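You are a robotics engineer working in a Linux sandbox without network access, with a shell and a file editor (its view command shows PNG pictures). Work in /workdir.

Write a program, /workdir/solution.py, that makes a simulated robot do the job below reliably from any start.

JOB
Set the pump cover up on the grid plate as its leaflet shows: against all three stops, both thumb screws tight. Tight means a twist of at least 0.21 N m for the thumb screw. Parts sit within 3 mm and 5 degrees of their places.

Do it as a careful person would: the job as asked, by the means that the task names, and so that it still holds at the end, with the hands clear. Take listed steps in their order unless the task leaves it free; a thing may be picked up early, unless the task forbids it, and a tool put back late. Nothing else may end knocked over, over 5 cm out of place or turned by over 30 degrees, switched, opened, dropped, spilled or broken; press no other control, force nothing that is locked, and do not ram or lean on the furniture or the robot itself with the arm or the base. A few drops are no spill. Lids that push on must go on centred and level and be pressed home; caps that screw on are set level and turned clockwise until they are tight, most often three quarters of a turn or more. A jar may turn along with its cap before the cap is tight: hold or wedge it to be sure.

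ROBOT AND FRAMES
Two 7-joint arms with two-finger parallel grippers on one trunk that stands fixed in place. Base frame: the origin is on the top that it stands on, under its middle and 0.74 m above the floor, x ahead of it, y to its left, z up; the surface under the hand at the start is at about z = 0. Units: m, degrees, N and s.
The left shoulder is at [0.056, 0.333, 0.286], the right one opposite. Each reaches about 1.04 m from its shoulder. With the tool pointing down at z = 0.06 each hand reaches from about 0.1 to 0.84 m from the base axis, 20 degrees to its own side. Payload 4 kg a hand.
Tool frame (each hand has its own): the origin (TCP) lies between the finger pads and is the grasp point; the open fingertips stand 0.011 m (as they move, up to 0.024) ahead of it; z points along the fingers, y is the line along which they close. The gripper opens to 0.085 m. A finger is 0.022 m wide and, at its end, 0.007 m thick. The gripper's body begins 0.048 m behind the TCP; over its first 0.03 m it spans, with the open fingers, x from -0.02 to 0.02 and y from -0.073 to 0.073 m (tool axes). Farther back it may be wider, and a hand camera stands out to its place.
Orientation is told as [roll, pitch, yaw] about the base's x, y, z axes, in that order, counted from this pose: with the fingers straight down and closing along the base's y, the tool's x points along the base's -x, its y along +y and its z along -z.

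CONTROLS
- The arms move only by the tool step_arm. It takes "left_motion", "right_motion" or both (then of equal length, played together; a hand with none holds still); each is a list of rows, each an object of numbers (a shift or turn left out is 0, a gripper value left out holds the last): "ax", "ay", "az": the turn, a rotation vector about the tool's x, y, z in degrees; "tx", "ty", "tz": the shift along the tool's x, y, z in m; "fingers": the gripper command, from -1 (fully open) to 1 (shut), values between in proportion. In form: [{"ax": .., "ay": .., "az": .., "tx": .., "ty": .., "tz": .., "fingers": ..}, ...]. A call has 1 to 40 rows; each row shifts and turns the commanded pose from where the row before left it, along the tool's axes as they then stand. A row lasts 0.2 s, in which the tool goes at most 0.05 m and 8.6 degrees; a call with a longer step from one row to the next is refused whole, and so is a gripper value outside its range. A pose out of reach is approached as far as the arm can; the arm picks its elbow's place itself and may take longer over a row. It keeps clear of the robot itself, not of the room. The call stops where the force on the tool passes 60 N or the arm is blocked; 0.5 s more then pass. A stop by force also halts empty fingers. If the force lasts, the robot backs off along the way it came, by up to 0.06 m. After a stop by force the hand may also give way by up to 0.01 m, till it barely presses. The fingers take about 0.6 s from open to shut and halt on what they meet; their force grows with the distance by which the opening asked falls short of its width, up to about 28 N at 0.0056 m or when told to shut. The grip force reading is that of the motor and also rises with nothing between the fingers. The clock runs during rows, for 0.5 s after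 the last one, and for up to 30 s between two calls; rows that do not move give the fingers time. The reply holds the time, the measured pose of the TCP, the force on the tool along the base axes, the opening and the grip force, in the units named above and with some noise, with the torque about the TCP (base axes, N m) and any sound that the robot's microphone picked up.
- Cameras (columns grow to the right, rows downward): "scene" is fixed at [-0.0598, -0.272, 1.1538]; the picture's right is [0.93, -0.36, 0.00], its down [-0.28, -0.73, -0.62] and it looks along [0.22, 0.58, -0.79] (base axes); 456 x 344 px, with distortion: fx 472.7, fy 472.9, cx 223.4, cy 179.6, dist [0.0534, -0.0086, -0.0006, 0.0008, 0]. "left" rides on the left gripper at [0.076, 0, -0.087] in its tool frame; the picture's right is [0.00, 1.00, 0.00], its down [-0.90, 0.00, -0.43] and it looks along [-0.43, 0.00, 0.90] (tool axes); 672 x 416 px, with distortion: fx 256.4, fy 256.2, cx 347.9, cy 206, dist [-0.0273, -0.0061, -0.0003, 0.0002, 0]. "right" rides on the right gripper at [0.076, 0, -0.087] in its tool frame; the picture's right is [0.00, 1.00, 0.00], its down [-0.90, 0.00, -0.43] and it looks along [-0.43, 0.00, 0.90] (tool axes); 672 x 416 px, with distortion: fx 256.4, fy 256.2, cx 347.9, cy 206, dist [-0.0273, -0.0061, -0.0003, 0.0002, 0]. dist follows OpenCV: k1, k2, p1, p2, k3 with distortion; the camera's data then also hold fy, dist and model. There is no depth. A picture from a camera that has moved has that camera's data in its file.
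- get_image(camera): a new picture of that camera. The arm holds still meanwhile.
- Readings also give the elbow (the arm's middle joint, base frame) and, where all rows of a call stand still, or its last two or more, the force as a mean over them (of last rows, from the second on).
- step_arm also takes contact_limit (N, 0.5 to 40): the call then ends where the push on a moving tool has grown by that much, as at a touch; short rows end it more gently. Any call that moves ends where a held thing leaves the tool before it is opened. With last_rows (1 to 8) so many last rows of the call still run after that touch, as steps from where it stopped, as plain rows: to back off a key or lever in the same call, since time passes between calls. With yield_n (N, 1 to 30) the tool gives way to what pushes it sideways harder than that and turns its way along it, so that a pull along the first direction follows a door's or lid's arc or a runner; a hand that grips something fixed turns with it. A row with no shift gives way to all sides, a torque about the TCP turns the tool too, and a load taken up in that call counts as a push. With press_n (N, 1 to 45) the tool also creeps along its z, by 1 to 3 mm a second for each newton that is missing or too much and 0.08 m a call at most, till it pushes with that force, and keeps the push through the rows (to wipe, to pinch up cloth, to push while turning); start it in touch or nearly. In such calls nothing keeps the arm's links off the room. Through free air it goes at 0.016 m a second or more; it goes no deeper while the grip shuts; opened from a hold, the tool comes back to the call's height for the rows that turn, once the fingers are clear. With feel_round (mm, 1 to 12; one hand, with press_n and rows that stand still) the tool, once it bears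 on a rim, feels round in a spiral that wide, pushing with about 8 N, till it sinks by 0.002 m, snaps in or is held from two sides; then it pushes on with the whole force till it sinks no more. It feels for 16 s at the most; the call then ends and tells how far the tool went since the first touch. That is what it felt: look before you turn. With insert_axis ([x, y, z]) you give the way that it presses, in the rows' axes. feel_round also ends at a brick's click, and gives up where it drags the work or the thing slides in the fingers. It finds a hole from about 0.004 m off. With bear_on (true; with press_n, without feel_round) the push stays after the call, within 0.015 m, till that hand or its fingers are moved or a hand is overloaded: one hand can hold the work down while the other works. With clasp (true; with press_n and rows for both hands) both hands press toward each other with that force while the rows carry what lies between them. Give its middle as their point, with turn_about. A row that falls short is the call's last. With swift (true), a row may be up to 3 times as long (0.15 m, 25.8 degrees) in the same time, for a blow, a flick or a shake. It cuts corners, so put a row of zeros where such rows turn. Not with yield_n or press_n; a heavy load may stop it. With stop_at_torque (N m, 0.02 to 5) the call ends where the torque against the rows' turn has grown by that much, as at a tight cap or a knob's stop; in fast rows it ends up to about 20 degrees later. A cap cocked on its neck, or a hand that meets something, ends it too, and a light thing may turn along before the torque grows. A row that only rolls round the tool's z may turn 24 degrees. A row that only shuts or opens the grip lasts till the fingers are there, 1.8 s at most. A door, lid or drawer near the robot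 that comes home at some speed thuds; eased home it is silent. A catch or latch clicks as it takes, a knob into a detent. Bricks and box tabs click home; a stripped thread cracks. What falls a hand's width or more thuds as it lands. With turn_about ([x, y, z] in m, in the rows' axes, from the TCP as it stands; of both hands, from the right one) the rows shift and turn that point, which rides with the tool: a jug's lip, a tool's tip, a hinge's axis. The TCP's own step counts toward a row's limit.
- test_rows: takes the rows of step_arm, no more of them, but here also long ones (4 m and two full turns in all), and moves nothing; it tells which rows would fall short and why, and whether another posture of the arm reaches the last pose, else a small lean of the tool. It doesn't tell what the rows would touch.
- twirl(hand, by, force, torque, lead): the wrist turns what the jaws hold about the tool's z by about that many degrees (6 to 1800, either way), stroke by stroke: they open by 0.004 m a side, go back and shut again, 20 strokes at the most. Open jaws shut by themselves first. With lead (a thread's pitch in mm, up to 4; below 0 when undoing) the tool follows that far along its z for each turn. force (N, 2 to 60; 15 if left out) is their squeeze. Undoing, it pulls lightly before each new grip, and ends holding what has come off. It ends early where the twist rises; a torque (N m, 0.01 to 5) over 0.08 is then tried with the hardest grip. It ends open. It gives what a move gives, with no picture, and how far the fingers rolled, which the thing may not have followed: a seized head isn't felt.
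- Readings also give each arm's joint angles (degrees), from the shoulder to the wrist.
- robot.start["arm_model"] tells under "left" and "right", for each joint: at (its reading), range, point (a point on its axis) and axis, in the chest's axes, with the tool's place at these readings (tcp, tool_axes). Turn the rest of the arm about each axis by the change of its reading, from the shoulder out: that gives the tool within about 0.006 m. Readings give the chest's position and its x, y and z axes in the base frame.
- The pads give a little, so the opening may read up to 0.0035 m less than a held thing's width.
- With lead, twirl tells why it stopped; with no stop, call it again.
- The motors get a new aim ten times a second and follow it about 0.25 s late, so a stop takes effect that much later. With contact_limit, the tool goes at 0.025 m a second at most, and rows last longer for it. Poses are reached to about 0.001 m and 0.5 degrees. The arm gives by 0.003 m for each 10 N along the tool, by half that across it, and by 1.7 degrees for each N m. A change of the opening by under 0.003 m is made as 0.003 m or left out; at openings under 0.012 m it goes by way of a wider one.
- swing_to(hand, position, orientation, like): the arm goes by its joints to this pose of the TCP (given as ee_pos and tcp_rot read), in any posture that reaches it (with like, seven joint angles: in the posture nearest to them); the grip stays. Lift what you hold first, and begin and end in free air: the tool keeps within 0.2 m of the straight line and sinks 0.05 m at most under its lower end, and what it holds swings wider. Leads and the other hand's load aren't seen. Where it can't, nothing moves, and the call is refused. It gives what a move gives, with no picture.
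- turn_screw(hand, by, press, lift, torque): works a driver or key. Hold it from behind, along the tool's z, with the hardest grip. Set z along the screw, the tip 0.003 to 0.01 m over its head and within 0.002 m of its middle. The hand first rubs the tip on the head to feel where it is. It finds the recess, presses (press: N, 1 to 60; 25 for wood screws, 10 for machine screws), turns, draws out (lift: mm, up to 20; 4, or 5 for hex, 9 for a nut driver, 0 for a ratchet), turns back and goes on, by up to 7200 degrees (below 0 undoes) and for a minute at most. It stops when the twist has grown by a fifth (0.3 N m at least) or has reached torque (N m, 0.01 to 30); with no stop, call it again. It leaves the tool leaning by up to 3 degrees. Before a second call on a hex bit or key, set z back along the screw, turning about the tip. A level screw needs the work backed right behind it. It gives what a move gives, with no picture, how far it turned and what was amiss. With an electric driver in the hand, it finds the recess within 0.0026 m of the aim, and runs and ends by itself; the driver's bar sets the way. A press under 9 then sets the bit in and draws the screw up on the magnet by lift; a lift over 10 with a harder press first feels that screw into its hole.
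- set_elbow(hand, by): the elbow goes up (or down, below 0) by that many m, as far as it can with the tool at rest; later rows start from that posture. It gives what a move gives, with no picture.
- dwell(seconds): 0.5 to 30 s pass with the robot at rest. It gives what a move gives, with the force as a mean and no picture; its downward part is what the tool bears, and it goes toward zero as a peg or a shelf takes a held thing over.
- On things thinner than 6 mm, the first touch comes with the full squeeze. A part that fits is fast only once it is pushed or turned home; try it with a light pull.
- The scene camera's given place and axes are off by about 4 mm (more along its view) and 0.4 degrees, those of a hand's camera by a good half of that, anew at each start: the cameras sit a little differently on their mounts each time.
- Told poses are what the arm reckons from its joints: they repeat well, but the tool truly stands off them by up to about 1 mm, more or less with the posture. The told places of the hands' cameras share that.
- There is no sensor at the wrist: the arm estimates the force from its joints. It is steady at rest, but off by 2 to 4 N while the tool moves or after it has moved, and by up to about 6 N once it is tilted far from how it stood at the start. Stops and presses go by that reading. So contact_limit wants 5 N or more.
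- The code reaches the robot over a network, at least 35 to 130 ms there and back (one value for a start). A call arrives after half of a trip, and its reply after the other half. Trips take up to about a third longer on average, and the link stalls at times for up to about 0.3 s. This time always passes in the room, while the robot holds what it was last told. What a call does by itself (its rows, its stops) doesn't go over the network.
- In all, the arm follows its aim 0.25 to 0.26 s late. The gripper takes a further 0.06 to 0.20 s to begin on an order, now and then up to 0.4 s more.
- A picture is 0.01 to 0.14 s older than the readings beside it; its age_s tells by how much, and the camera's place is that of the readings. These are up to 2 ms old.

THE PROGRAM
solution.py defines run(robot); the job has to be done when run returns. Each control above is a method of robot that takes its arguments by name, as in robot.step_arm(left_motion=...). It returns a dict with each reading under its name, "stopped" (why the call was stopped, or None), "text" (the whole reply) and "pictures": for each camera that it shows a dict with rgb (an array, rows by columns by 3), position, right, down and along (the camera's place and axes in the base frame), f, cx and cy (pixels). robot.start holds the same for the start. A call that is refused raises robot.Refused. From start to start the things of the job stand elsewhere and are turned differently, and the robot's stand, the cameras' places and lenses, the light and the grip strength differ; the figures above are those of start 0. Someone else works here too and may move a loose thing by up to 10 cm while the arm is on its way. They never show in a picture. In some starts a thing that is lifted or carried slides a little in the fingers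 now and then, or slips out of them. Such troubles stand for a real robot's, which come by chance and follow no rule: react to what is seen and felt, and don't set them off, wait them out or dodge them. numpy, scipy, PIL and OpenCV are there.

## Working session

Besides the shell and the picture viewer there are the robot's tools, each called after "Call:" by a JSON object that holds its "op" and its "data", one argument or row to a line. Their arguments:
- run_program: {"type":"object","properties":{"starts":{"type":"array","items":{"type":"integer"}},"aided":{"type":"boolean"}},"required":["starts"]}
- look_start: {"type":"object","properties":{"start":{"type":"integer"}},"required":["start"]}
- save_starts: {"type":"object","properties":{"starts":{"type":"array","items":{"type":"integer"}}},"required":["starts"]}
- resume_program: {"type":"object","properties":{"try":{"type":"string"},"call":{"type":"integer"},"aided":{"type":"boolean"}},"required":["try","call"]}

Start 0 reads:
time: 0.0
left_ee_pos: [0.1684, 0.6627, 0.3376]
left_tcp_rot: [0.0, 0.0, 0.0]
left_ft_force: [0.0, 0.0, 0.0]
left_moment: [0.0, 0.0, 0.0]
left_opening: 0.0852
left_grip_force: 0.1
left_joint angles: [-55.6, 5.3, 18.4, 95.5, -1.7, 79.5, -105.7]
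left_elbow: [0.078, 0.3669, 0.705]
right_ee_pos: [0.4519, 0.0851, 0.2856]
right_tcp_rot: [0.0, 0.0, 0.0]
right_ft_force: [0.0, 0.0, 0.0]
right_moment: [0.0, 0.0, 0.0]
right_opening: 0.0852
right_grip_force: 0.1
right_joint angles: [46.2, 37.7, -0.6, 56.5, 0.4, 85.8, 133.2]
right_elbow: [0.2421, -0.1479, 0.6189]
chest position: [-0.0001, -0.0001, 0.2858]
chest axes: [[1.0, 0.0, 0.0], [0.0, 1.0, 0.0], [0.0, 0.0, 1.0]]
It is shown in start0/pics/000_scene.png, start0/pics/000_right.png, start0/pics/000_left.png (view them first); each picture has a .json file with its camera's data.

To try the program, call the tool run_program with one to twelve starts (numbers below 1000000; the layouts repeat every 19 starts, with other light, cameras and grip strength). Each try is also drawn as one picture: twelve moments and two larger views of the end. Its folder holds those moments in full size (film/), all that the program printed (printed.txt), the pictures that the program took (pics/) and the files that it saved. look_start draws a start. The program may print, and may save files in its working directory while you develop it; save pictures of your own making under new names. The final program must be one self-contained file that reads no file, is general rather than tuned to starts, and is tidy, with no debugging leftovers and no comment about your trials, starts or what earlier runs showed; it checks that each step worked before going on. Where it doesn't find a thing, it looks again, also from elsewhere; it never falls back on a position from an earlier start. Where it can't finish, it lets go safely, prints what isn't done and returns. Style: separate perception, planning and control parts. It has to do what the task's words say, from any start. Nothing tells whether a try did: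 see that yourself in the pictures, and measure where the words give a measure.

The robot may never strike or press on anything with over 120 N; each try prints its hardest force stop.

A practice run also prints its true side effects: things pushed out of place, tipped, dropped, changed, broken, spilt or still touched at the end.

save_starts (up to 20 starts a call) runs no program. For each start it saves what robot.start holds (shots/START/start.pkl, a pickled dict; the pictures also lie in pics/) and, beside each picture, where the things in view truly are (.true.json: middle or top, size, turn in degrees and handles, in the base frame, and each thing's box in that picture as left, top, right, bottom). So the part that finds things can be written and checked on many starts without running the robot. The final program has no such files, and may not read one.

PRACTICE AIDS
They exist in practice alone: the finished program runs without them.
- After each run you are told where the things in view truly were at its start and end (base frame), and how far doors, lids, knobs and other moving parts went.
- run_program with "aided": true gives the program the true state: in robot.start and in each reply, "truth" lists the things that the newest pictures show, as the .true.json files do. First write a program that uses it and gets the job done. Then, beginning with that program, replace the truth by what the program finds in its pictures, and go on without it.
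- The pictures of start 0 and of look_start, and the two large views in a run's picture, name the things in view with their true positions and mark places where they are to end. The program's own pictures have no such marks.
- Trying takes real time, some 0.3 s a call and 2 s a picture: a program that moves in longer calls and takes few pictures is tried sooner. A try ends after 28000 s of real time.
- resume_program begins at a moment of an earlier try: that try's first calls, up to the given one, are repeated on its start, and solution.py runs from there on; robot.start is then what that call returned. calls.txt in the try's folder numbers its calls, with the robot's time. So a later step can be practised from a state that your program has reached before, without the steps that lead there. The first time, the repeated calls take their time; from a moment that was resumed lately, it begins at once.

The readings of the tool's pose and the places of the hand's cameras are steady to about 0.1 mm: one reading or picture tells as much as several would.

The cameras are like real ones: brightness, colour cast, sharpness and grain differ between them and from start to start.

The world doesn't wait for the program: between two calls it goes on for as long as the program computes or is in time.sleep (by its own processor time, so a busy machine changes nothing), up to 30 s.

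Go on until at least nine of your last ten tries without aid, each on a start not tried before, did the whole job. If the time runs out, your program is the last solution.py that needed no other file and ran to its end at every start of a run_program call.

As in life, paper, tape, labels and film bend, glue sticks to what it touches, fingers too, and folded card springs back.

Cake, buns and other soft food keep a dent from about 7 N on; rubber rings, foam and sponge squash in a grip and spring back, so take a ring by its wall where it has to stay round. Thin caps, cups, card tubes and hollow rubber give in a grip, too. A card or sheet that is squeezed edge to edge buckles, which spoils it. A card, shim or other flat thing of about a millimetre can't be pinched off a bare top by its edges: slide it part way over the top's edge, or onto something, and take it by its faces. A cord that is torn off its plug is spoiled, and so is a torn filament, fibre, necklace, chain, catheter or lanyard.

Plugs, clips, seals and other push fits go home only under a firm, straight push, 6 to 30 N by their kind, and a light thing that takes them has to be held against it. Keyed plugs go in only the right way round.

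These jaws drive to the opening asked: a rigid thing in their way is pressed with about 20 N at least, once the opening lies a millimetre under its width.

```bash
cd /workdir; ls -laR . | head -50; cat start0/pics/*.json; nproc; free -g; python3 -c "import cv2, scipy, numpy; print(cv2.__version__, scipy.__version__, numpy.__version__)"
```

```text
.:
total 16
drwxr-xr-x  4 agent agent 4096 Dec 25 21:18 .
drwxr-xr-x 22 root  root  4096 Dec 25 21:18 ..
drwxr-xr-x  2 agent agent 4096 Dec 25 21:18 pics
drwxr-xr-x  3 agent agent 4096 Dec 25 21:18 start0

./pics:
total 8
drwxr-xr-x 2 agent agent 4096 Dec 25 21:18 .
drwxr-xr-x 4 agent agent 4096 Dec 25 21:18 ..

./start0:
total 12
drwxr-xr-x 3 agent agent 4096 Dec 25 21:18 .
drwxr-xr-x 4 agent agent 4096 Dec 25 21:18 ..
drwxr-xr-x 2 agent agent 4096 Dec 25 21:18 pics

./start0/pics:
total 1112
drwxr-xr-x 2 agent agent   4096 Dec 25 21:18 .
drwxr-xr-x 3 agent agent   4096 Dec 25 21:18 ..
-rw-r--r-- 1 agent agent    273 Jan  1  1970 000_left.json
-rw-r--r-- 1 agent agent 456615 Jan  1  1970 000_left.png
-rw-r--r-- 1 agent agent    275 Jan  1  1970 000_right.json
-rw-r--r-- 1 agent agent 412966 Jan  1  1970 000_right.png
-rw-r--r-- 1 agent agent    278 Jan  1  1970 000_scene.json
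-rw-r--r-- 1 agent agent 245209 Jan  1  1970 000_scene.png
{"position": [0.093, 0.663, 0.4245], "right": [-0.0009, 1.0, 0.0015], "down": [0.9026, 0.0002, 0.4304], "along": [0.4304, 0.0017, -0.9026], "f": 256.4, "cx": 347.9, "cy": 206.0, "fy": 256.2, "dist": [-0.0273, -0.0061, -0.0003, 0.0002, 0], "model": "radial", "age_s": 0.039}{"position": [0.3752, 0.0842, 0.3724], "right": [-0.0011, 1.0, 0.0007], "down": [0.9026, 0.0007, 0.4305], "along": [0.4305, 0.0011, -0.9026], "f": 256.4, "cx": 347.9, "cy": 206.0, "fy": 256.2, "dist": [-0.0273, -0.0061, -0.0003, 0.0002, 0], "model": "radial", "age_s": 0.027}{"position": [-0.0598, -0.272, 1.1538], "right": [0.9328, -0.3603, 0.0], "down": [-0.2837, -0.7344, -0.6166], "along": [0.2222, 0.5752, -0.7872], "f": 472.7, "cx": 223.4, "cy": 179.6, "fy": 472.9, "dist": [0.0534, -0.0086, -0.0006, 0.0008, 0], "model": "radial", "age_s": 0.091}2
               total        used        free      shared  buff/cache   available
Mem:               3           0           3           0           0           3
Swap:              0           0           0
4.12.0 1.16.1 2.3.5
```

View /workdir/start0/pics/000_scene.png

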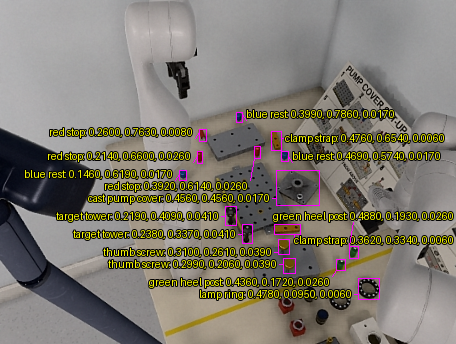

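View /workdir/start0/pics/000_right.png

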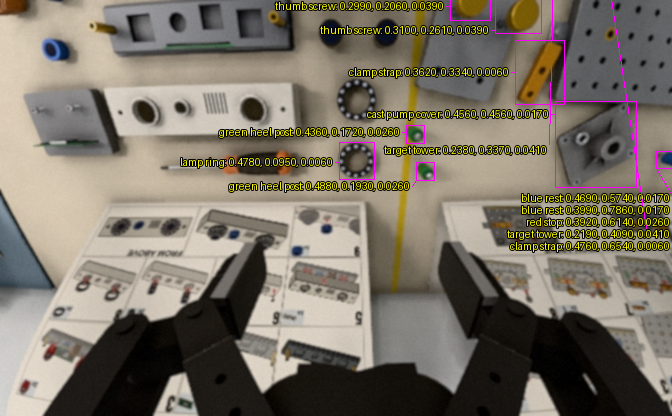

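View /workdir/start0/pics/000_left.png

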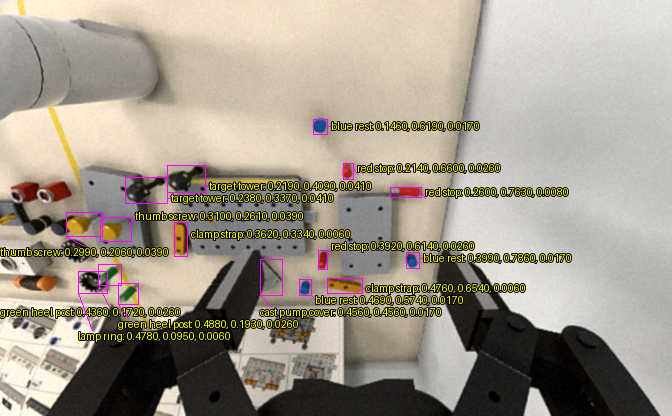

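Call:
{"op": "save_starts", "data": {
  "starts": [0,1,2,3,4,5,6,7,8,9,10,11,12,13,14,15,16,17,18]
}}

```text
shots/0: start.pkl, pics/000_scene.true.json, pics/000_right.true.json, pics/000_left.true.json
shots/1: start.pkl, pics/000_scene.true.json, pics/000_right.true.json, pics/000_left.true.json
shots/2: start.pkl, pics/000_scene.true.json, pics/000_right.true.json, pics/000_left.true.json
shots/3: start.pkl, pics/000_scene.true.json, pics/000_right.true.json, pics/000_left.true.json
shots/4: start.pkl, pics/000_scene.true.json, pics/000_right.true.json, pics/000_left.true.json
shots/5: start.pkl, pics/000_scene.true.json, pics/000_right.true.json, pics/000_left.true.json
shots/6: start.pkl, pics/000_scene.true.json, pics/000_right.true.json, pics/000_left.true.json
shots/7: start.pkl, pics/000_scene.true.json, pics/000_right.true.json, pics/000_left.true.json
shots/8: start.pkl, pics/000_scene.true.json, pics/000_right.true.json, pics/000_left.true.json
shots/9: start.pkl, pics/000_scene.true.json, pics/000_right.true.json, pics/000_left.true.json
shots/10: start.pkl, pics/000_scene.true.json, pics/000_right.true.json, pics/000_left.true.json
shots/11: start.pkl, pics/000_scene.true.json, pics/000_right.true.json, pics/000_left.true.json
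shots/12: start.pkl, pics/000_scene.true.json, pics/000_right.true.json, pics/000_left.true.json
shots/13: start.pkl, pics/000_scene.true.json, pics/000_right.true.json, pics/000_left.true.json
shots/14: start.pkl, pics/000_scene.true.json, pics/000_right.true.json, pics/000_left.true.json
shots/15: start.pkl, pics/000_scene.true.json, pics/000_right.true.json, pics/000_left.true.json
shots/16: start.pkl, pics/000_scene.true.json, pics/000_right.true.json, pics/000_left.true.json
shots/17: start.pkl, pics/000_scene.true.json, pics/000_right.true.json, pics/000_left.true.json
shots/18: start.pkl, pics/000_scene.true.json, pics/000_right.true.json, pics/000_left.true.json
```

Call:
{"op": "look_start", "data": {
  "start": 1
}}

```text
time: 0.0
left_ee_pos: [0.4079, 0.359, 0.3478]
left_tcp_rot: [0.1, 0.0, 0.0]
left_ft_force: [0.0, 0.0, 0.0]
left_moment: [0.0, 0.0, 0.0]
left_opening: 0.0851
left_grip_force: 0.0
left_joint angles: [-128.8, -40.2, -70.8, 92.0, -38.3, 100.6, -125.1]
left_elbow: [0.225, 0.109, 0.603]
right_ee_pos: [0.4583, -0.0297, 0.2504]
right_tcp_rot: [0.0, 0.0, 0.0]
right_ft_force: [0.0, 0.0, 0.0]
right_moment: [0.0, 0.0, 0.0]
right_opening: 0.0851
right_grip_force: 0.1
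right_joint angles: [29.2, 29.1, -12.5, 79.2, 6.3, 72.4, 138.0]
right_elbow: [0.2401, -0.236, 0.654]
chest position: [0.0001, 0.0, 0.2856]
chest axes: [[1.0, 0.0, 0.0], [0.0, 1.0, 0.0], [0.0, 0.0, 1.0]]
pictures: runs/002_start1/pics/000_scene.png, runs/002_start1/pics/000_right.png, runs/002_start1/pics/000_left.png
```

```bash
cd /workdir; ls -R shots/0 runs; for f in shots/0/pics/*.true.json; do echo $f; cat $f; echo; done; python3 -c "
import pickle
d=pickle.load(open('shots/0/start.pkl','rb'))
for k,v in d.items():
    if k!='pictures': print(k, v)
for k,v in d['pictures'].items():
    print(k,{a:(b if a!='rgb' else b.shape) for a,b in v.items()})
"
```

```text
runs:
002_start1

runs/002_start1:
pics

runs/002_start1/pics:
000_left.json
000_left.png
000_right.json
000_right.png
000_scene.json
000_scene.png

shots/0:
pics
start.pkl

shots/0/pics:
000_left.json
000_left.png
000_left.true.json
000_right.json
000_right.png
000_right.true.json
000_scene.json
000_scene.png
000_scene.true.json
shots/0/pics/000_left.true.json
{"time_s": 0.0, "things": [{"name": "blue rest", "centre": [0.146, 0.619, 0.017], "size": [0.02, 0.02, 0.033], "yaw": 109.0, "tilt": 0, "foot_top_z": [0.0, 0.033], "box": [313, 119, 327, 134]}, {"name": "blue rest", "centre": [0.469, 0.574, 0.017], "size": [0.02, 0.02, 0.033], "yaw": -12.0, "tilt": 0, "foot_top_z": [0.0, 0.033], "box": [299, 279, 311, 295]}, {"name": "blue rest", "centre": [0.399, 0.786, 0.017], "size": [0.02, 0.02, 0.033], "yaw": 136.0, "tilt": 0, "foot_top_z": [0.0, 0.033], "box": [406, 252, 419, 268]}, {"name": "red stop", "centre": [0.214, 0.66, 0.026], "size": [0.016, 0.016, 0.051], "yaw": -32.0, "tilt": 0, "foot_top_z": [0.0, 0.051], "box": [343, 163, 353, 179]}, {"name": "red stop", "centre": [0.26, 0.763, 0.008], "size": [0.016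, 0.016, 0.051], "yaw": 176.0, "tilt": 90, "foot_top_z": [-0.002, 0.017], "box": [390, 187, 421, 197]}, {"name": "red stop", "centre": [0.392, 0.614, 0.026], "size": [0.016, 0.016, 0.051], "yaw": -149.0, "tilt": 0, "foot_top_z": [0.0, 0.051], "box": [318, 250, 327, 269]}, {"name": "cast pump cover", "centre": [0.456, 0.456, 0.017], "size": [0.103, 0.094, 0.034], "yaw": -57.0, "tilt": 0, "foot_top_z": [0.0, 0.034], "box": [260, 259, 282, 295]}, {"name": "green heel post", "centre": [0.436, 0.172, 0.026], "size": [0.018, 0.018, 0.052], "yaw": -46.0, "tilt": 0, "foot_top_z": [0.0, 0.052], "box": [98, 264, 121, 285]}, {"name": "target tower", "centre": [0.238, 0.337, 0.041], "size": [0.03, 0.026, 0.081], "yaw": -54.0, "tilt": 0, "foot_top_z": [0.0, 0.081], "box": [125, 177, 167, 203]}, {"name": "clamp strap", "centre": [0.362, 0.334, 0.006], "size": [0.072, 0.02, 0.012], "yaw": -16.0, "tilt": 0, "foot_top_z": [0.0, 0.012], "box": [174, 222, 187, 256]}, {"name": "green heel post", "centre": [0.488, 0.193, 0.026], "size": [0.018, 0.018, 0.052], "yaw": 88.0, "tilt": 0, "foot_top_z": [0.0, 0.052], "box": [118, 283, 138, 304]}, {"name": "target tower", "centre": [0.219, 0.409, 0.041], "size": [0.03, 0.026, 0.081], "yaw": -22.0, "tilt": 0, "foot_top_z": [0.0, 0.081], "box": [167, 165, 205, 192]}, {"name": "clamp strap", "centre": [0.476, 0.654, 0.006], "size": [0.072, 0.02, 0.012], "yaw": -103.0, "tilt": 0, "foot_top_z": [0.0, 0.012], "box": [327, 278, 362, 293]}, {"name": "thumb screw", "centre": [0.31, 0.261, 0.039], "size": [0.028, 0.028, 0.069], "yaw": -101.0, "tilt": 0, "foot_top_z": [0.004, 0.073], "box": [100, 217, 131, 241]}, {"name": "thumb screw", "centre": [0.299, 0.206, 0.039], "size": [0.028, 0.028, 0.069], "yaw": -101.0, "tilt": 0, "foot_top_z": [0.004, 0.073], "box":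 [66, 212, 102, 236]}, {"name": "lamp ring", "centre": [0.478, 0.095, 0.006], "size": [0.052, 0.052, 0.012], "yaw": -90.0, "tilt": 0, "foot_top_z": [0.0, 0.012], "box": [78, 271, 107, 293]}]}
shots/0/pics/000_right.true.json
{"time_s": 0.0, "things": [{"name": "blue rest", "centre": [0.146, 0.619, 0.017], "size": [0.02, 0.02, 0.033], "yaw": 109.0, "tilt": 0, "foot_top_z": [0.0, 0.033]}, {"name": "blue rest", "centre": [0.469, 0.574, 0.017], "size": [0.02, 0.02, 0.033], "yaw": -12.0, "tilt": 0, "foot_top_z": [0.0, 0.033], "box": [656, 151, 685, 168]}, {"name": "blue rest", "centre": [0.399, 0.786, 0.017], "size": [0.02, 0.02, 0.033], "yaw": 136.0, "tilt": 0, "foot_top_z": [0.0, 0.033], "box": [748, 117, 752, 134]}, {"name": "red stop", "centre": [0.214, 0.66, 0.026], "size": [0.016, 0.016, 0.051], "yaw": -32.0, "tilt": 0, "foot_top_z": [0.0, 0.051]}, {"name": "red stop", "centre": [0.26, 0.763, 0.008], "size": [0.016, 0.016, 0.051], "yaw": 176.0, "tilt": 90, "foot_top_z": [-0.002, 0.017]}, {"name": "red stop", "centre": [0.392, 0.614, 0.026], "size": [0.016, 0.016, 0.051], "yaw": -149.0, "tilt": 0, "foot_top_z": [0.0, 0.051], "box": [697, 101, 734, 120]}, {"name": "cast pump cover", "centre": [0.456, 0.456, 0.017], "size": [0.103, 0.094, 0.034], "yaw": -57.0, "tilt": 0, "foot_top_z": [0.0, 0.034], "box": [555, 101, 636, 187]}, {"name": "green heel post", "centre": [0.436, 0.172, 0.026], "size": [0.018, 0.018, 0.052], "yaw": -46.0, "tilt": 0, "foot_top_z": [0.0, 0.052], "box": [406, 125, 424, 143]}, {"name": "target tower", "centre": [0.238, 0.337, 0.041], "size": [0.03, 0.026, 0.081], "yaw": -54.0, "tilt": 0, "foot_top_z": [0.0, 0.081], "box": [553, -92, 637, -23]}, {"name": "clamp strap", "centre": [0.362, 0.334, 0.006], "size": [0.072, 0.02, 0.012], "yaw": -16.0, "tilt":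 0, "foot_top_z": [0.0, 0.012], "box": [515, 40, 564, 104]}, {"name": "green heel post", "centre": [0.488, 0.193, 0.026], "size": [0.018, 0.018, 0.052], "yaw": 88.0, "tilt": 0, "foot_top_z": [0.0, 0.052], "box": [416, 162, 434, 180]}, {"name": "target tower", "centre": [0.219, 0.409, 0.041], "size": [0.03, 0.026, 0.081], "yaw": -22.0, "tilt": 0, "foot_top_z": [0.0, 0.081], "box": [608, -82, 685, -21]}, {"name": "clamp strap", "centre": [0.476, 0.654, 0.006], "size": [0.072, 0.02, 0.012], "yaw": -103.0, "tilt": 0, "foot_top_z": [0.0, 0.012], "box": [682, 150, 718, 174]}, {"name": "thumb screw", "centre": [0.31, 0.261, 0.039], "size": [0.028, 0.028, 0.069], "yaw": -101.0, "tilt": 0, "foot_top_z": [0.004, 0.073], "box": [495, -3, 541, 33]}, {"name": "thumb screw", "centre": [0.299, 0.206, 0.039], "size": [0.028, 0.028, 0.069], "yaw": -101.0, "tilt": 0, "foot_top_z": [0.004, 0.073], "box": [450, -19, 490, 20]}, {"name": "lamp ring", "centre": [0.478, 0.095, 0.006], "size": [0.052, 0.052, 0.012], "yaw": -90.0, "tilt": 0, "foot_top_z": [0.0, 0.012], "box": [339, 142, 374, 179]}]}
shots/0/pics/000_scene.true.json
{"time_s": 0.0, "things": [{"name": "blue rest", "centre": [0.146, 0.619, 0.017], "size": [0.02, 0.02, 0.033], "yaw": 109.0, "tilt": 0, "foot_top_z": [0.0, 0.033], "box": [179, 170, 186, 180]}, {"name": "blue rest", "centre": [0.469, 0.574, 0.017], "size": [0.02, 0.02, 0.033], "yaw": -12.0, "tilt": 0, "foot_top_z": [0.0, 0.033], "box": [281, 151, 288, 161]}, {"name": "blue rest", "centre": [0.399, 0.786, 0.017], "size": [0.02, 0.02, 0.033], "yaw": 136.0, "tilt": 0, "foot_top_z": [0.0, 0.033], "box": [236, 112, 242, 122]}, {"name": "red stop", "centre": [0.214, 0.66, 0.026], "size": [0.016, 0.016, 0.051], "yaw": -32.0, "tilt": 0, "foot_top_z": [0.0, 0.051], "box": [197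, 151, 202, 163]}, {"name": "red stop", "centre": [0.26, 0.763, 0.008], "size": [0.016, 0.016, 0.051], "yaw": 176.0, "tilt": 90, "foot_top_z": [-0.002, 0.017], "box": [199, 129, 206, 141]}, {"name": "red stop", "centre": [0.392, 0.614, 0.026], "size": [0.016, 0.016, 0.051], "yaw": -149.0, "tilt": 0, "foot_top_z": [0.0, 0.051], "box": [254, 146, 260, 158]}, {"name": "cast pump cover", "centre": [0.456, 0.456, 0.017], "size": [0.103, 0.094, 0.034], "yaw": -57.0, "tilt": 0, "foot_top_z": [0.0, 0.034], "box": [276, 170, 319, 205]}, {"name": "green heel post", "centre": [0.436, 0.172, 0.026], "size": [0.018, 0.018, 0.052], "yaw": -46.0, "tilt": 0, "foot_top_z": [0.0, 0.052], "box": [336, 259, 345, 270]}, {"name": "target tower", "centre": [0.238, 0.337, 0.041], "size": [0.03, 0.026, 0.081], "yaw": -54.0, "tilt": 0, "foot_top_z": [0.0, 0.081], "box": [242, 224, 252, 243]}, {"name": "clamp strap", "centre": [0.362, 0.334, 0.006], "size": [0.072, 0.02, 0.012], "yaw": -16.0, "tilt": 0, "foot_top_z": [0.0, 0.012], "box": [274, 224, 300, 234]}, {"name": "green heel post", "centre": [0.488, 0.193, 0.026], "size": [0.018, 0.018, 0.052], "yaw": 88.0, "tilt": 0, "foot_top_z": [0.0, 0.052], "box": [349, 246, 358, 258]}, {"name": "target tower", "centre": [0.219, 0.409, 0.041], "size": [0.03, 0.026, 0.081], "yaw": -22.0, "tilt": 0, "foot_top_z": [0.0, 0.081], "box": [225, 206, 236, 225]}, {"name": "clamp strap", "centre": [0.476, 0.654, 0.006], "size": [0.072, 0.02, 0.012], "yaw": -103.0, "tilt": 0, "foot_top_z": [0.0, 0.012], "box": [271, 131, 281, 150]}, {"name": "thumb screw", "centre": [0.31, 0.261, 0.039], "size": [0.028, 0.028, 0.069], "yaw": -101.0, "tilt": 0, "foot_top_z": [0.004, 0.073], "box": [278, 239, 289, 254]}, {"name": "thumb screw", "centre": [0.299, 0.206, 0.039], "size":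 [0.028, 0.028, 0.069], "yaw": -101.0, "tilt": 0, "foot_top_z": [0.004, 0.073], "box": [283, 258, 295, 273]}, {"name": "lamp ring", "centre": [0.478, 0.095, 0.006], "size": [0.052, 0.052, 0.012], "yaw": -90.0, "tilt": 0, "foot_top_z": [0.0, 0.012], "box": [358, 278, 379, 299]}]}
stopped None
text time: 0.0
left_ee_pos: [0.1684, 0.6627, 0.3376]
left_tcp_rot: [0.0, 0.0, 0.0]
left_ft_force: [0.0, 0.0, 0.0]
left_moment: [0.0, 0.0, 0.0]
left_opening: 0.0852
left_grip_force: 0.1
left_joint angles: [-55.6, 5.3, 18.4, 95.5, -1.7, 79.5, -105.7]
left_elbow: [0.078, 0.3669, 0.705]
right_ee_pos: [0.4519, 0.0851, 0.2856]
right_tcp_rot: [0.0, 0.0, 0.0]
right_ft_force: [0.0, 0.0, 0.0]
right_moment: [0.0, 0.0, 0.0]
right_opening: 0.0852
right_grip_force: 0.1
right_joint angles: [46.2, 37.7, -0.6, 56.5, 0.4, 85.8, 133.2]
right_elbow: [0.2421, -0.1479, 0.6189]
chest position: [-0.0001, -0.0001, 0.2858]
chest axes: [[1.0, 0.0, 0.0], [0.0, 1.0, 0.0], [0.0, 0.0, 1.0]]
time 0.0
left_ee_pos [0.1684, 0.6627, 0.3376]
left_tcp_rot [0.0, 0.0, 0.0]
left_ft_force [0.0, 0.0, 0.0]
left_moment [0.0, 0.0, 0.0]
left_opening 0.0852
left_grip_force 0.1
left_joint angles [-55.6, 5.3, 18.4, 95.5, -1.7, 79.5, -105.7]
left_elbow [0.078, 0.3669, 0.705]
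right_ee_pos [0.4519, 0.0851, 0.2856]
right_tcp_rot [0.0, 0.0, 0.0]
right_ft_force [0.0, 0.0, 0.0]
right_moment [0.0, 0.0, 0.0]
right_opening 0.0852
right_grip_force 0.1
right_joint angles [46.2, 37.7, -0.6, 56.5, 0.4, 85.8, 133.2]
right_elbow [0.2421, -0.1479, 0.6189]
chest position [-0.0001, -0.0001, 0.2858]
chest axes [[1.0, 0.0, 0.0], [0.0, 1.0, 0.0], [0.0, 0.0, 1.0]]
arm_model {'left': {'at': [-55.62, 5.29, 18.44, 95.49, -1.69, 79.47, -105.7], 'range': [[-175.0, 175.0], [-126.0, 126.0], [-175.0, 175.0], [2.0, 145.0], [-175.0, 175.0], [-117.0, 117.0], [-175.0, 175.0]], 'point': [[0.06, 0.33, -0.1283], [0.0556, 0.333, 0.0], [0.0613, 0.3526, 0.2095], [0.0783, 0.3669, 0.4188], [0.1399, 0.5624, 0.3806], [0.1683, 0.6626, 0.3613], [0.1685, 0.6627, 0.1938]], 'axis': [[0.0, 0.0, -1.0], [-0.8253, 0.5647, 0.0], [0.0521, 0.0761, 0.9957], [-0.9608, 0.2758, 0.0292], [0.2661, 0.9465, -0.1824], [-0.9627, 0.2707, 0.0001], [0.0, 0.0004, -1.0]], 'slides': [False, False, False, False, False, False, False], 'tcp': [0.1685, 0.6627, 0.0518], 'tool_axes': [[-1.0, 0.0001, 0.0], [0.0001, 1.0, 0.0004], [0.0, 0.0004, -1.0]]}, 'right': {'at': [46.24, 37.75, -0.62, 56.51, 0.39, 85.76, 133.25], 'range': [[-175.0, 175.0], [-126.0, 126.0], [-175.0, 175.0], [2.0, 145.0], [-175.0, 175.0], [-117.0, 117.0], [-175.0, 175.0]], 'point': [[0.06, -0.33, -0.1283], [0.0639, -0.3337, 0.0], [0.1576, -0.2451, 0.1664], [0.242, -0.1477, 0.3328], [0.3798, 0.0081, 0.3174], [0.452, 0.0851, 0.3095], [0.4519, 0.0852, 0.142]], 'axis': [[0.0, 0.0, 1.0], [-0.7222, 0.6917, 0.0], [-0.4234, -0.4421, -0.7907], [-0.7281, 0.6855, 0.0066], [-0.6832, -0.7264, 0.0742], [-0.7284, 0.6851, -0.0002], [0.0, 0.0003, 1.0]], 'slides': [False, False, False, False, False, False, False], 'tcp': [0.4519, 0.0851, 0.0], 'tool_axes': [[-1.0, 0.0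, 0.0], [0.0, 1.0, -0.0003], [0.0, -0.0003, -1.0]]}}
scene {'position': array([-0.0598, -0.272 ,  1.1538]), 'right': array([ 0.9328, -0.3603,  0.    ]), 'down': array([-0.2837, -0.7344, -0.6166]), 'along': array([ 0.2222,  0.5752, -0.7872]), 'f': 472.7, 'cx': 223.4, 'cy': 179.6, 'fy': 472.9, 'dist': array([ 0.0534, -0.0086, -0.0006,  0.0008,  0.    ]), 'model': 'radial', 'age_s': 0.091, 'rgb': (344, 456, 3)}
right {'position': array([0.3752, 0.0842, 0.3724]), 'right': array([-1.1e-03,  1.0e+00,  7.0e-04]), 'down': array([9.026e-01, 7.000e-04, 4.305e-01]), 'along': array([ 0.4305,  0.0011, -0.9026]), 'f': 256.4, 'cx': 347.9, 'cy': 206.0, 'fy': 256.2, 'dist': array([-0.0273, -0.0061, -0.0003,  0.0002,  0.    ]), 'model': 'radial', 'age_s': 0.027, 'rgb': (416, 672, 3)}
left {'position': array([0.093 , 0.663 , 0.4245]), 'right': array([-9.0e-04,  1.0e+00,  1.5e-03]), 'down': array([9.026e-01, 2.000e-04, 4.304e-01]), 'along': array([ 0.4304,  0.0017, -0.9026]), 'f': 256.4, 'cx': 347.9, 'cy': 206.0, 'fy': 256.2, 'dist': array([-0.0273, -0.0061, -0.0003,  0.0002,  0.    ]), 'model': 'radial', 'age_s': 0.039, 'rgb': (416, 672, 3)}
```

View /workdir/runs/002_start1/pics/000_scene.png

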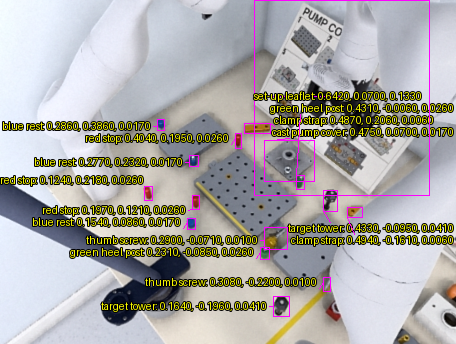

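View /workdir/runs/002_start1/pics/000_left.png

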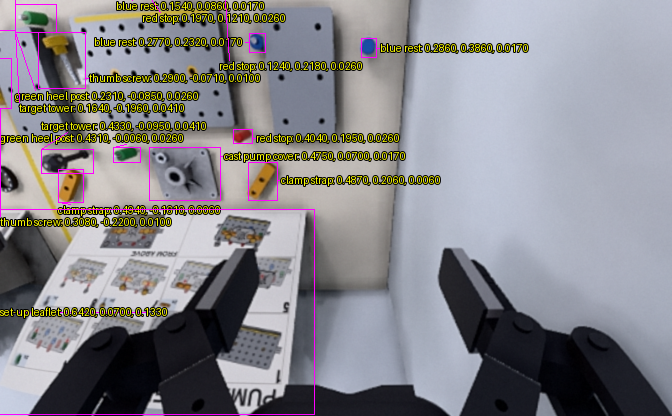

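```bash
cd /workdir; mkdir -p v; python3 -c "
import cv2, numpy as np, json, pickle
ims=[]
for s in range(19):
    d=pickle.load(open(f'shots/{s}/start.pkl','rb'))
    im=d['pictures']['scene']['rgb'][:,:,::-1].copy()
    cv2.putText(im,str(s),(5,20),0,0.7,(0,0,255),2)
    ims.append(im)
    print(s, d['left_ee_pos'], d['right_ee_pos'], d['pictures']['scene']['position'], d['pictures']['scene']['f'], d['pictures']['left']['f'],d['pictures']['left']['rgb'].shape, d['pictures']['scene']['rgb'].shape)
ims.append(ims[0]*0)
for k in range(0,20,12):
    sub=ims[k:k+12]
    cv2.imwrite(f'v/scenes{k}.png',np.vstack([np.hstack(sub[i:i+4]) for i in range(0,len(sub),4)]))
for s in range(19):
    T={}
    for c in ['scene','left','right']:
        for t in json.load(open(f'shots/{s}/pics/000_{c}.true.json'))['things']:
            T[(t['name'],tuple(t['centre']))]=t
    print(s,'; '.join(f\"{t['name'].split()[-1]} {t['centre'][0]:.2f},{t['centre'][1]:.2f},{t['foot_top_z'][0]:.3f}\"+(f\" T{t['tilt']}\" if t['tilt'] else '') for k,t in sorted(T.items())))
"
```

```text
0 [0.1684, 0.6627, 0.3376] [0.4519, 0.0851, 0.2856] [-0.0598 -0.272   1.1538] 472.7 256.4 (416, 672, 3) (344, 456, 3)
1 [0.4079, 0.359, 0.3478] [0.4583, -0.0297, 0.2504] [-0.0819 -0.3108  0.8953] 409.6 256.4 (416, 672, 3) (344, 456, 3)
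2 [0.1684, 0.6626, 0.3296] [0.4501, 0.0911, 0.2518] [-0.1046 -0.3037  1.1069] 472.7 256.4 (416, 672, 3) (344, 456, 3)
3 [0.2348, 0.2946, 0.2826] [0.3762, -0.003, 0.3108] [-0.0895 -0.2897  0.8799] 364.8 256.4 (416, 672, 3) (344, 456, 3)
4 [0.2586, 0.2737, 0.2693] [0.3761, -0.0066, 0.2884] [-0.0976  0.0039  0.8038] 234.6 256.4 (416, 672, 3) (344, 456, 3)
5 [0.2947, 0.3529, 0.3115] [0.376, -0.0122, 0.3387] [-0.0904 -0.0505  0.9909] 472.7 256.4 (416, 672, 3) (344, 456, 3)
6 [0.438, 0.4962, 0.2638] [0.3739, 0.0432, 0.2957] [-0.1571 -0.2407  0.6844] 361.0 256.4 (416, 672, 3) (344, 456, 3)
7 [0.1668, 0.662, 0.3141] [0.3735, 0.0443, 0.2599] [-0.4502 -0.6714  1.236 ] 472.7 256.4 (416, 672, 3) (344, 456, 3)
8 [0.4016, 0.3664, 0.3078] [0.4554, -0.0626, 0.2702] [0.1473 0.167  1.0453] 307.2 256.4 (416, 672, 3) (344, 456, 3)
9 [0.1669, 0.6626, 0.2436] [0.3755, 0.0234, 0.2487] [ 0.0087 -0.2437  0.7385] 410.6 256.4 (416, 672, 3) (344, 456, 3)
10 [0.2942, 0.3543, 0.2959] [0.3706, 0.0631, 0.2604] [-0.6867 -2.4067  0.5601] 472.7 256.4 (416, 672, 3) (344, 456, 3)
11 [0.2055, 0.3148, 0.3238] [0.3736, 0.0405, 0.3381] [-0.1989 -0.3017  0.8375] 404.8 256.4 (416, 672, 3) (344, 456, 3)
12 [0.461, 0.5003, 0.3284] [0.3755, 0.0243, 0.2667] [ 0.0213 -0.3364  0.7187] 436.6 256.4 (416, 672, 3) (344, 456, 3)
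13 [0.2213, 0.3045, 0.314] [0.3764, 0.0096, 0.3086] [-0.2781 -0.5149  0.72  ] 422.9 256.4 (416, 672, 3) (344, 456, 3)
14 [0.4156, 0.3503, 0.2645] [0.3718, -0.0577, 0.3342] [-0.219  -0.3646  0.819 ] 396.1 256.4 (416, 672, 3) (344, 456, 3)
15 [0.3239, 0.3257, 0.2692] [0.3749, -0.0272, 0.3007] [ 0.0346 -0.6956  0.3165] 472.7 256.4 (416, 672, 3) (344, 456, 3)
16 [0.4, 0.3671, 0.3395] [0.376, -0.0169, 0.2962] [-0.2649 -0.4984  0.642 ] 443.8 256.4 (416, 672, 3) (344, 456, 3)
17 [0.4087, 0.3582, 0.2579] [0.3758, 0.0148, 0.2899] [-0.0218 -0.7862  0.9579] 472.7 256.4 (416, 672, 3) (344, 456, 3)
18 [0.3065, 0.3422, 0.2717] [0.3732, 0.0478, 0.2985] [-0.6049 -1.0884  1.0182] 472.7 256.4 (416, 672, 3) (344, 456, 3)
0 rest 0.15,0.62,0.000; rest 0.40,0.79,0.000; rest 0.47,0.57,0.000; cover 0.46,0.46,0.000; strap 0.36,0.33,0.000; strap 0.48,0.65,0.000; post 0.44,0.17,0.000; post 0.49,0.19,0.000; ring 0.48,0.10,0.000; stop 0.21,0.66,0.000; stop 0.26,0.76,-0.002 T90; stop 0.39,0.61,0.000; tower 0.22,0.41,0.000; tower 0.24,0.34,0.000; screw 0.30,0.21,0.004; screw 0.31,0.26,0.004
1 rest 0.15,0.09,0.000; rest 0.28,0.23,0.000 T180; rest 0.29,0.39,0.000; cover 0.47,0.07,0.000; strap 0.49,0.21,0.000; strap 0.49,-0.16,0.000; post 0.23,-0.09,0.000; post 0.43,-0.01,0.000; stop 0.12,0.22,0.000; stop 0.20,0.12,0.000; stop 0.40,0.20,0.000; leaflet 0.64,0.07,0.000; tower 0.16,-0.20,0.000; tower 0.43,-0.10,0.000; screw 0.29,-0.07,-0.015 T80; screw 0.31,-0.22,-0.013 T80
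2 rest 0.30,0.76,0.000; rest 0.36,0.74,0.000; rest 0.58,0.69,0.000; cover 0.47,0.41,0.000; strap 0.47,0.67,0.000; strap 0.50,0.24,0.000; post 0.16,0.21,0.000; post 0.18,0.43,0.000; ring 0.48,0.04,0.000; stop 0.17,0.59,-0.003 T90; stop 0.41,0.77,0.000; stop 0.43,0.58,0.000; tower 0.41,0.27,0.000; tower 0.48,0.32,0.000; screw 0.29,0.15,0.004; screw 0.31,0.31,-0.003 T101
3 rest 0.18,0.37,0.000; rest 0.36,0.20,0.000; rest 0.49,0.26,0.000; cover 0.48,0.07,0.000; strap 0.44,0.19,0.000; strap 0.47,0.34,0.000; post 0.20,-0.22,0.000; post 0.42,-0.04,0.000; stop 0.20,0.18,0.000; stop 0.32,0.40,0.000; stop 0.40,0.21,0.000; holder 0.32,0.29,0.000; tower 0.21,-0.08,0.000; tower 0.37,-0.07,0.000; screw 0.32,-0.12,0.004; screw 0.40,-0.24,-0.011 T80
4 rest 0.17,0.12,0.000; rest 0.25,0.19,0.000; rest 0.42,0.38,0.000; cover 0.47,-0.01,0.000; strap 0.12,-0.07,0.000; strap 0.49,0.26,0.000; post 0.11,-0.10,0.000; post 0.34,0.16,0.003; stop 0.12,0.21,0.000; stop 0.14,0.26,0.000; stop 0.43,0.20,0.000; holder 0.32,0.29,0.000; tower 0.15,-0.04,0.000; tower 0.22,-0.04,0.000; screw 0.33,-0.06,-0.015 T80; screw 0.34,-0.20,0.004
5 rest 0.21,0.24,0.000; rest 0.33,0.41,0.000; rest 0.49,0.20,0.000; cover 0.47,0.06,0.000; strap 0.16,0.08,0.000; strap 0.45,0.25,0.000; post 0.16,-0.25,0.000; post 0.48,-0.13,0.000; stop 0.11,0.14,0.000; stop 0.22,0.38,0.000; stop 0.36,0.21,0.000; holder 0.32,0.29,0.000; tower 0.40,-0.26,0.000; tower 0.47,-0.05,0.000; screw 0.15,-0.15,-0.015 T80; screw 0.30,-0.07,-0.010 T80
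6 rest 0.34,0.76,0.000; rest 0.45,0.50,0.000 T180; rest 0.47,0.66,0.000; lens 0.32,0.01,0.000; lens 0.32,0.08,0.000; cover 0.48,0.36,0.000; strap 0.45,0.46,0.000; strap 0.48,0.17,0.000; post 0.41,0.30,-0.002 T90; post 0.45,0.23,-0.002 T90; stop 0.10,0.62,0.000; stop 0.45,0.55,-0.003 T90; tower 0.20,0.13,0.000; tower 0.23,0.19,0.000; screw 0.29,0.28,-0.015 T80; screw 0.34,0.17,0.004
7 rest 0.12,0.68,0.000; rest 0.13,0.46,0.000; rest 0.28,0.69,0.000; lens 0.32,0.03,0.000; cover 0.48,0.40,0.000; strap 0.48,0.22,0.000; strap 0.49,0.67,0.000; post 0.26,0.07,0.000; post 0.43,0.16,0.000; stop 0.16,0.58,0.000; stop 0.38,0.67,0.000; stop 0.46,0.53,0.000; tower 0.22,0.16,0.000; tower 0.24,0.24,0.000; screw 0.32,0.12,0.004; screw 0.35,0.25,-0.006 T98
8 rest 0.10,0.20,0.000; rest 0.11,0.11,0.000; rest 0.20,0.32,0.000; cover 0.49,0.11,0.000; strap 0.48,0.29,0.000; strap 0.48,-0.03,0.000; post 0.20,0.10,0.000; post 0.22,-0.10,0.000; stop 0.26,0.21,-0.002 T90; stop 0.39,0.40,0.000; stop 0.43,0.21,0.000; leaflet 0.65,0.07,0.000; tower 0.45,-0.21,0.000; tower 0.50,-0.05,-0.001 T97; screw 0.32,-0.22,-0.010 T80; screw 0.36,-0.06,-0.013 T80
9 rest 0.14,0.43,0.000; rest 0.23,0.72,-0.004 T90; rest 0.45,0.69,0.000; cover 0.43,0.43,0.000; strap 0.41,0.16,0.000; strap 0.43,0.60,0.000; post 0.35,0.55,0.000 T90; post 0.41,0.33,0.000; ring 0.34,0.04,0.000; stop 0.18,0.57,0.000; stop 0.29,0.68,0.007; stop 0.33,0.55,0.000; tower 0.14,0.35,0.000; tower 0.17,0.21,0.000; screw 0.21,0.27,-0.014 T80; screw 0.26,0.13,-0.010 T80
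10 rest 0.07,0.23,0.000; rest 0.40,0.36,0.000; rest 0.44,0.32,0.000; cover 0.45,0.06,0.000; strap 0.10,-0.01,0.000; strap 0.27,0.40,0.000; post 0.18,0.03,0.000; post 0.39,-0.06,0.000; stop 0.18,0.20,0.000; stop 0.27,0.32,0.007; stop 0.43,0.21,0.000; holder 0.27,0.29,0.000; tower 0.45,-0.10,0.000; tower 0.47,0.16,0.000; screw 0.25,-0.09,-0.016 T80; screw 0.26,-0.22,-0.008 T62
11 rest 0.07,0.42,0.000; rest 0.13,0.18,0.000; rest 0.29,0.43,0.000; cover 0.42,0.13,0.000; strap 0.42,0.33,0.000; strap 0.44,0.24,0.000; post 0.38,-0.04,0.000; post 0.40,-0.09,0.000; stop 0.07,0.22,0.000; stop 0.23,0.27,0.000; stop 0.25,0.41,-0.003 T90; holder 0.27,0.34,0.000; tower 0.15,-0.09,0.000; tower 0.21,-0.01,0.000; screw 0.27,-0.04,-0.013 T80; screw 0.27,-0.13,0.004
12 rest 0.28,0.53,0.000 T180; rest 0.46,0.70,0.000; lens 0.32,-0.04,0.000; lens 0.32,0.03,0.000; cover 0.46,0.45,0.000; strap 0.19,0.29,0.000; strap 0.44,0.23,0.000; post 0.20,0.44,0.000; post 0.51,0.13,0.000; ring 0.40,-0.01,0.000; stop 0.31,0.70,0.000; stop 0.37,0.53,0.000; tower 0.18,0.16,-0.006 T84; tower 0.50,0.28,0.000; screw 0.28,0.09,0.004; screw 0.34,0.25,-0.004 T98
13 rest -0.01,0.22,0.000; rest 0.12,0.18,0.000; rest 0.38,0.26,0.000; cover 0.37,0.09,0.000; strap 0.38,-0.14,0.000; strap 0.39,0.34,0.000; post 0.17,-0.21,0.000; post 0.36,-0.06,0.000; stop 0.04,0.19,0.000; stop 0.23,0.39,0.000; stop 0.38,0.20,0.000; leaflet 0.55,0.06,0.000; tower 0.07,-0.09,0.000; tower 0.10,0.09,0.000; screw 0.23,-0.05,-0.003 T98; screw 0.23,-0.18,0.004
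14 rest 0.15,0.21,0.000; rest 0.41,0.21,0.000; rest 0.44,0.33,0.000; cover 0.46,0.04,0.000; strap 0.46,0.15,0.000; strap 0.49,-0.07,0.000; post 0.19,-0.22,0.000; post 0.30,-0.05,0.005; stop 0.07,0.21,0.000; stop 0.31,0.38,0.000; stop 0.46,0.28,0.000; holder 0.32,0.29,0.000; tower 0.07,-0.16,-0.013 T84; tower 0.17,0.02,0.000; screw 0.33,-0.22,-0.014 T80; screw 0.35,-0.10,0.004
15 rest 0.15,0.08,0.000; rest 0.31,0.22,0.000; rest 0.50,0.26,0.000; cover 0.47,0.07,0.000; strap 0.40,0.11,0.000; strap 0.44,-0.05,0.000; post 0.18,-0.11,0.000; post 0.48,-0.17,0.000; stop 0.20,0.41,0.000; stop 0.21,0.24,-0.002 T90; stop 0.47,0.18,0.000; holder 0.32,0.29,0.000; tower 0.46,-0.07,0.000; tower 0.47,-0.02,0.000; screw 0.17,-0.19,-0.014 T80; screw 0.24,-0.07,-0.014 T80
16 rest 0.19,0.18,0.000; rest 0.46,0.37,0.000; rest 0.47,0.31,0.000; cover 0.46,-0.01,0.000; holder 0.40,-0.17,0.000; strap 0.19,0.10,0.000; strap 0.45,0.19,0.000; post 0.22,0.06,0.000; post 0.22,-0.15,0.000; stop 0.10,0.19,0.000; stop 0.33,0.21,0.000; stop 0.35,0.20,-0.003 T90; tower 0.20,0.02,0.000; tower 0.37,0.23,-0.008 T106; screw 0.16,-0.06,-0.016 T80; screw 0.40,-0.20,0.004
17 rest 0.13,0.16,0.000; rest 0.16,0.03,-0.002 T90; rest 0.45,0.20,0.000; cover 0.46,0.09,0.000; strap 0.23,0.39,0.000; strap 0.47,-0.13,0.000; post 0.27,-0.06,0.000; post 0.44,-0.12,0.000; stop 0.25,0.27,0.007; stop 0.42,0.32,0.000; stop 0.52,0.19,0.000; holder 0.31,0.29,0.000; tower 0.37,-0.15,0.000; tower 0.45,-0.04,0.000; screw 0.26,-0.20,0.004; screw 0.32,-0.02,-0.002 T6
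18 rest 0.11,0.04,0.000; rest 0.14,-0.06,0.000 T180; rest 0.34,0.27,0.000; cover 0.36,0.04,0.000; strap 0.27,-0.06,0.000; strap 0.38,0.41,0.000; post 0.12,0.12,0.000; post 0.42,-0.10,0.000; stop 0.08,0.09,0.000; stop 0.16,0.40,0.000; stop 0.36,0.22,0.000; leaflet 0.54,0.07,0.000; tower 0.31,0.19,0.000; tower 0.34,-0.10,0.000; screw 0.11,-0.13,0.004; screw 0.33,-0.17,-0.013 T80
```

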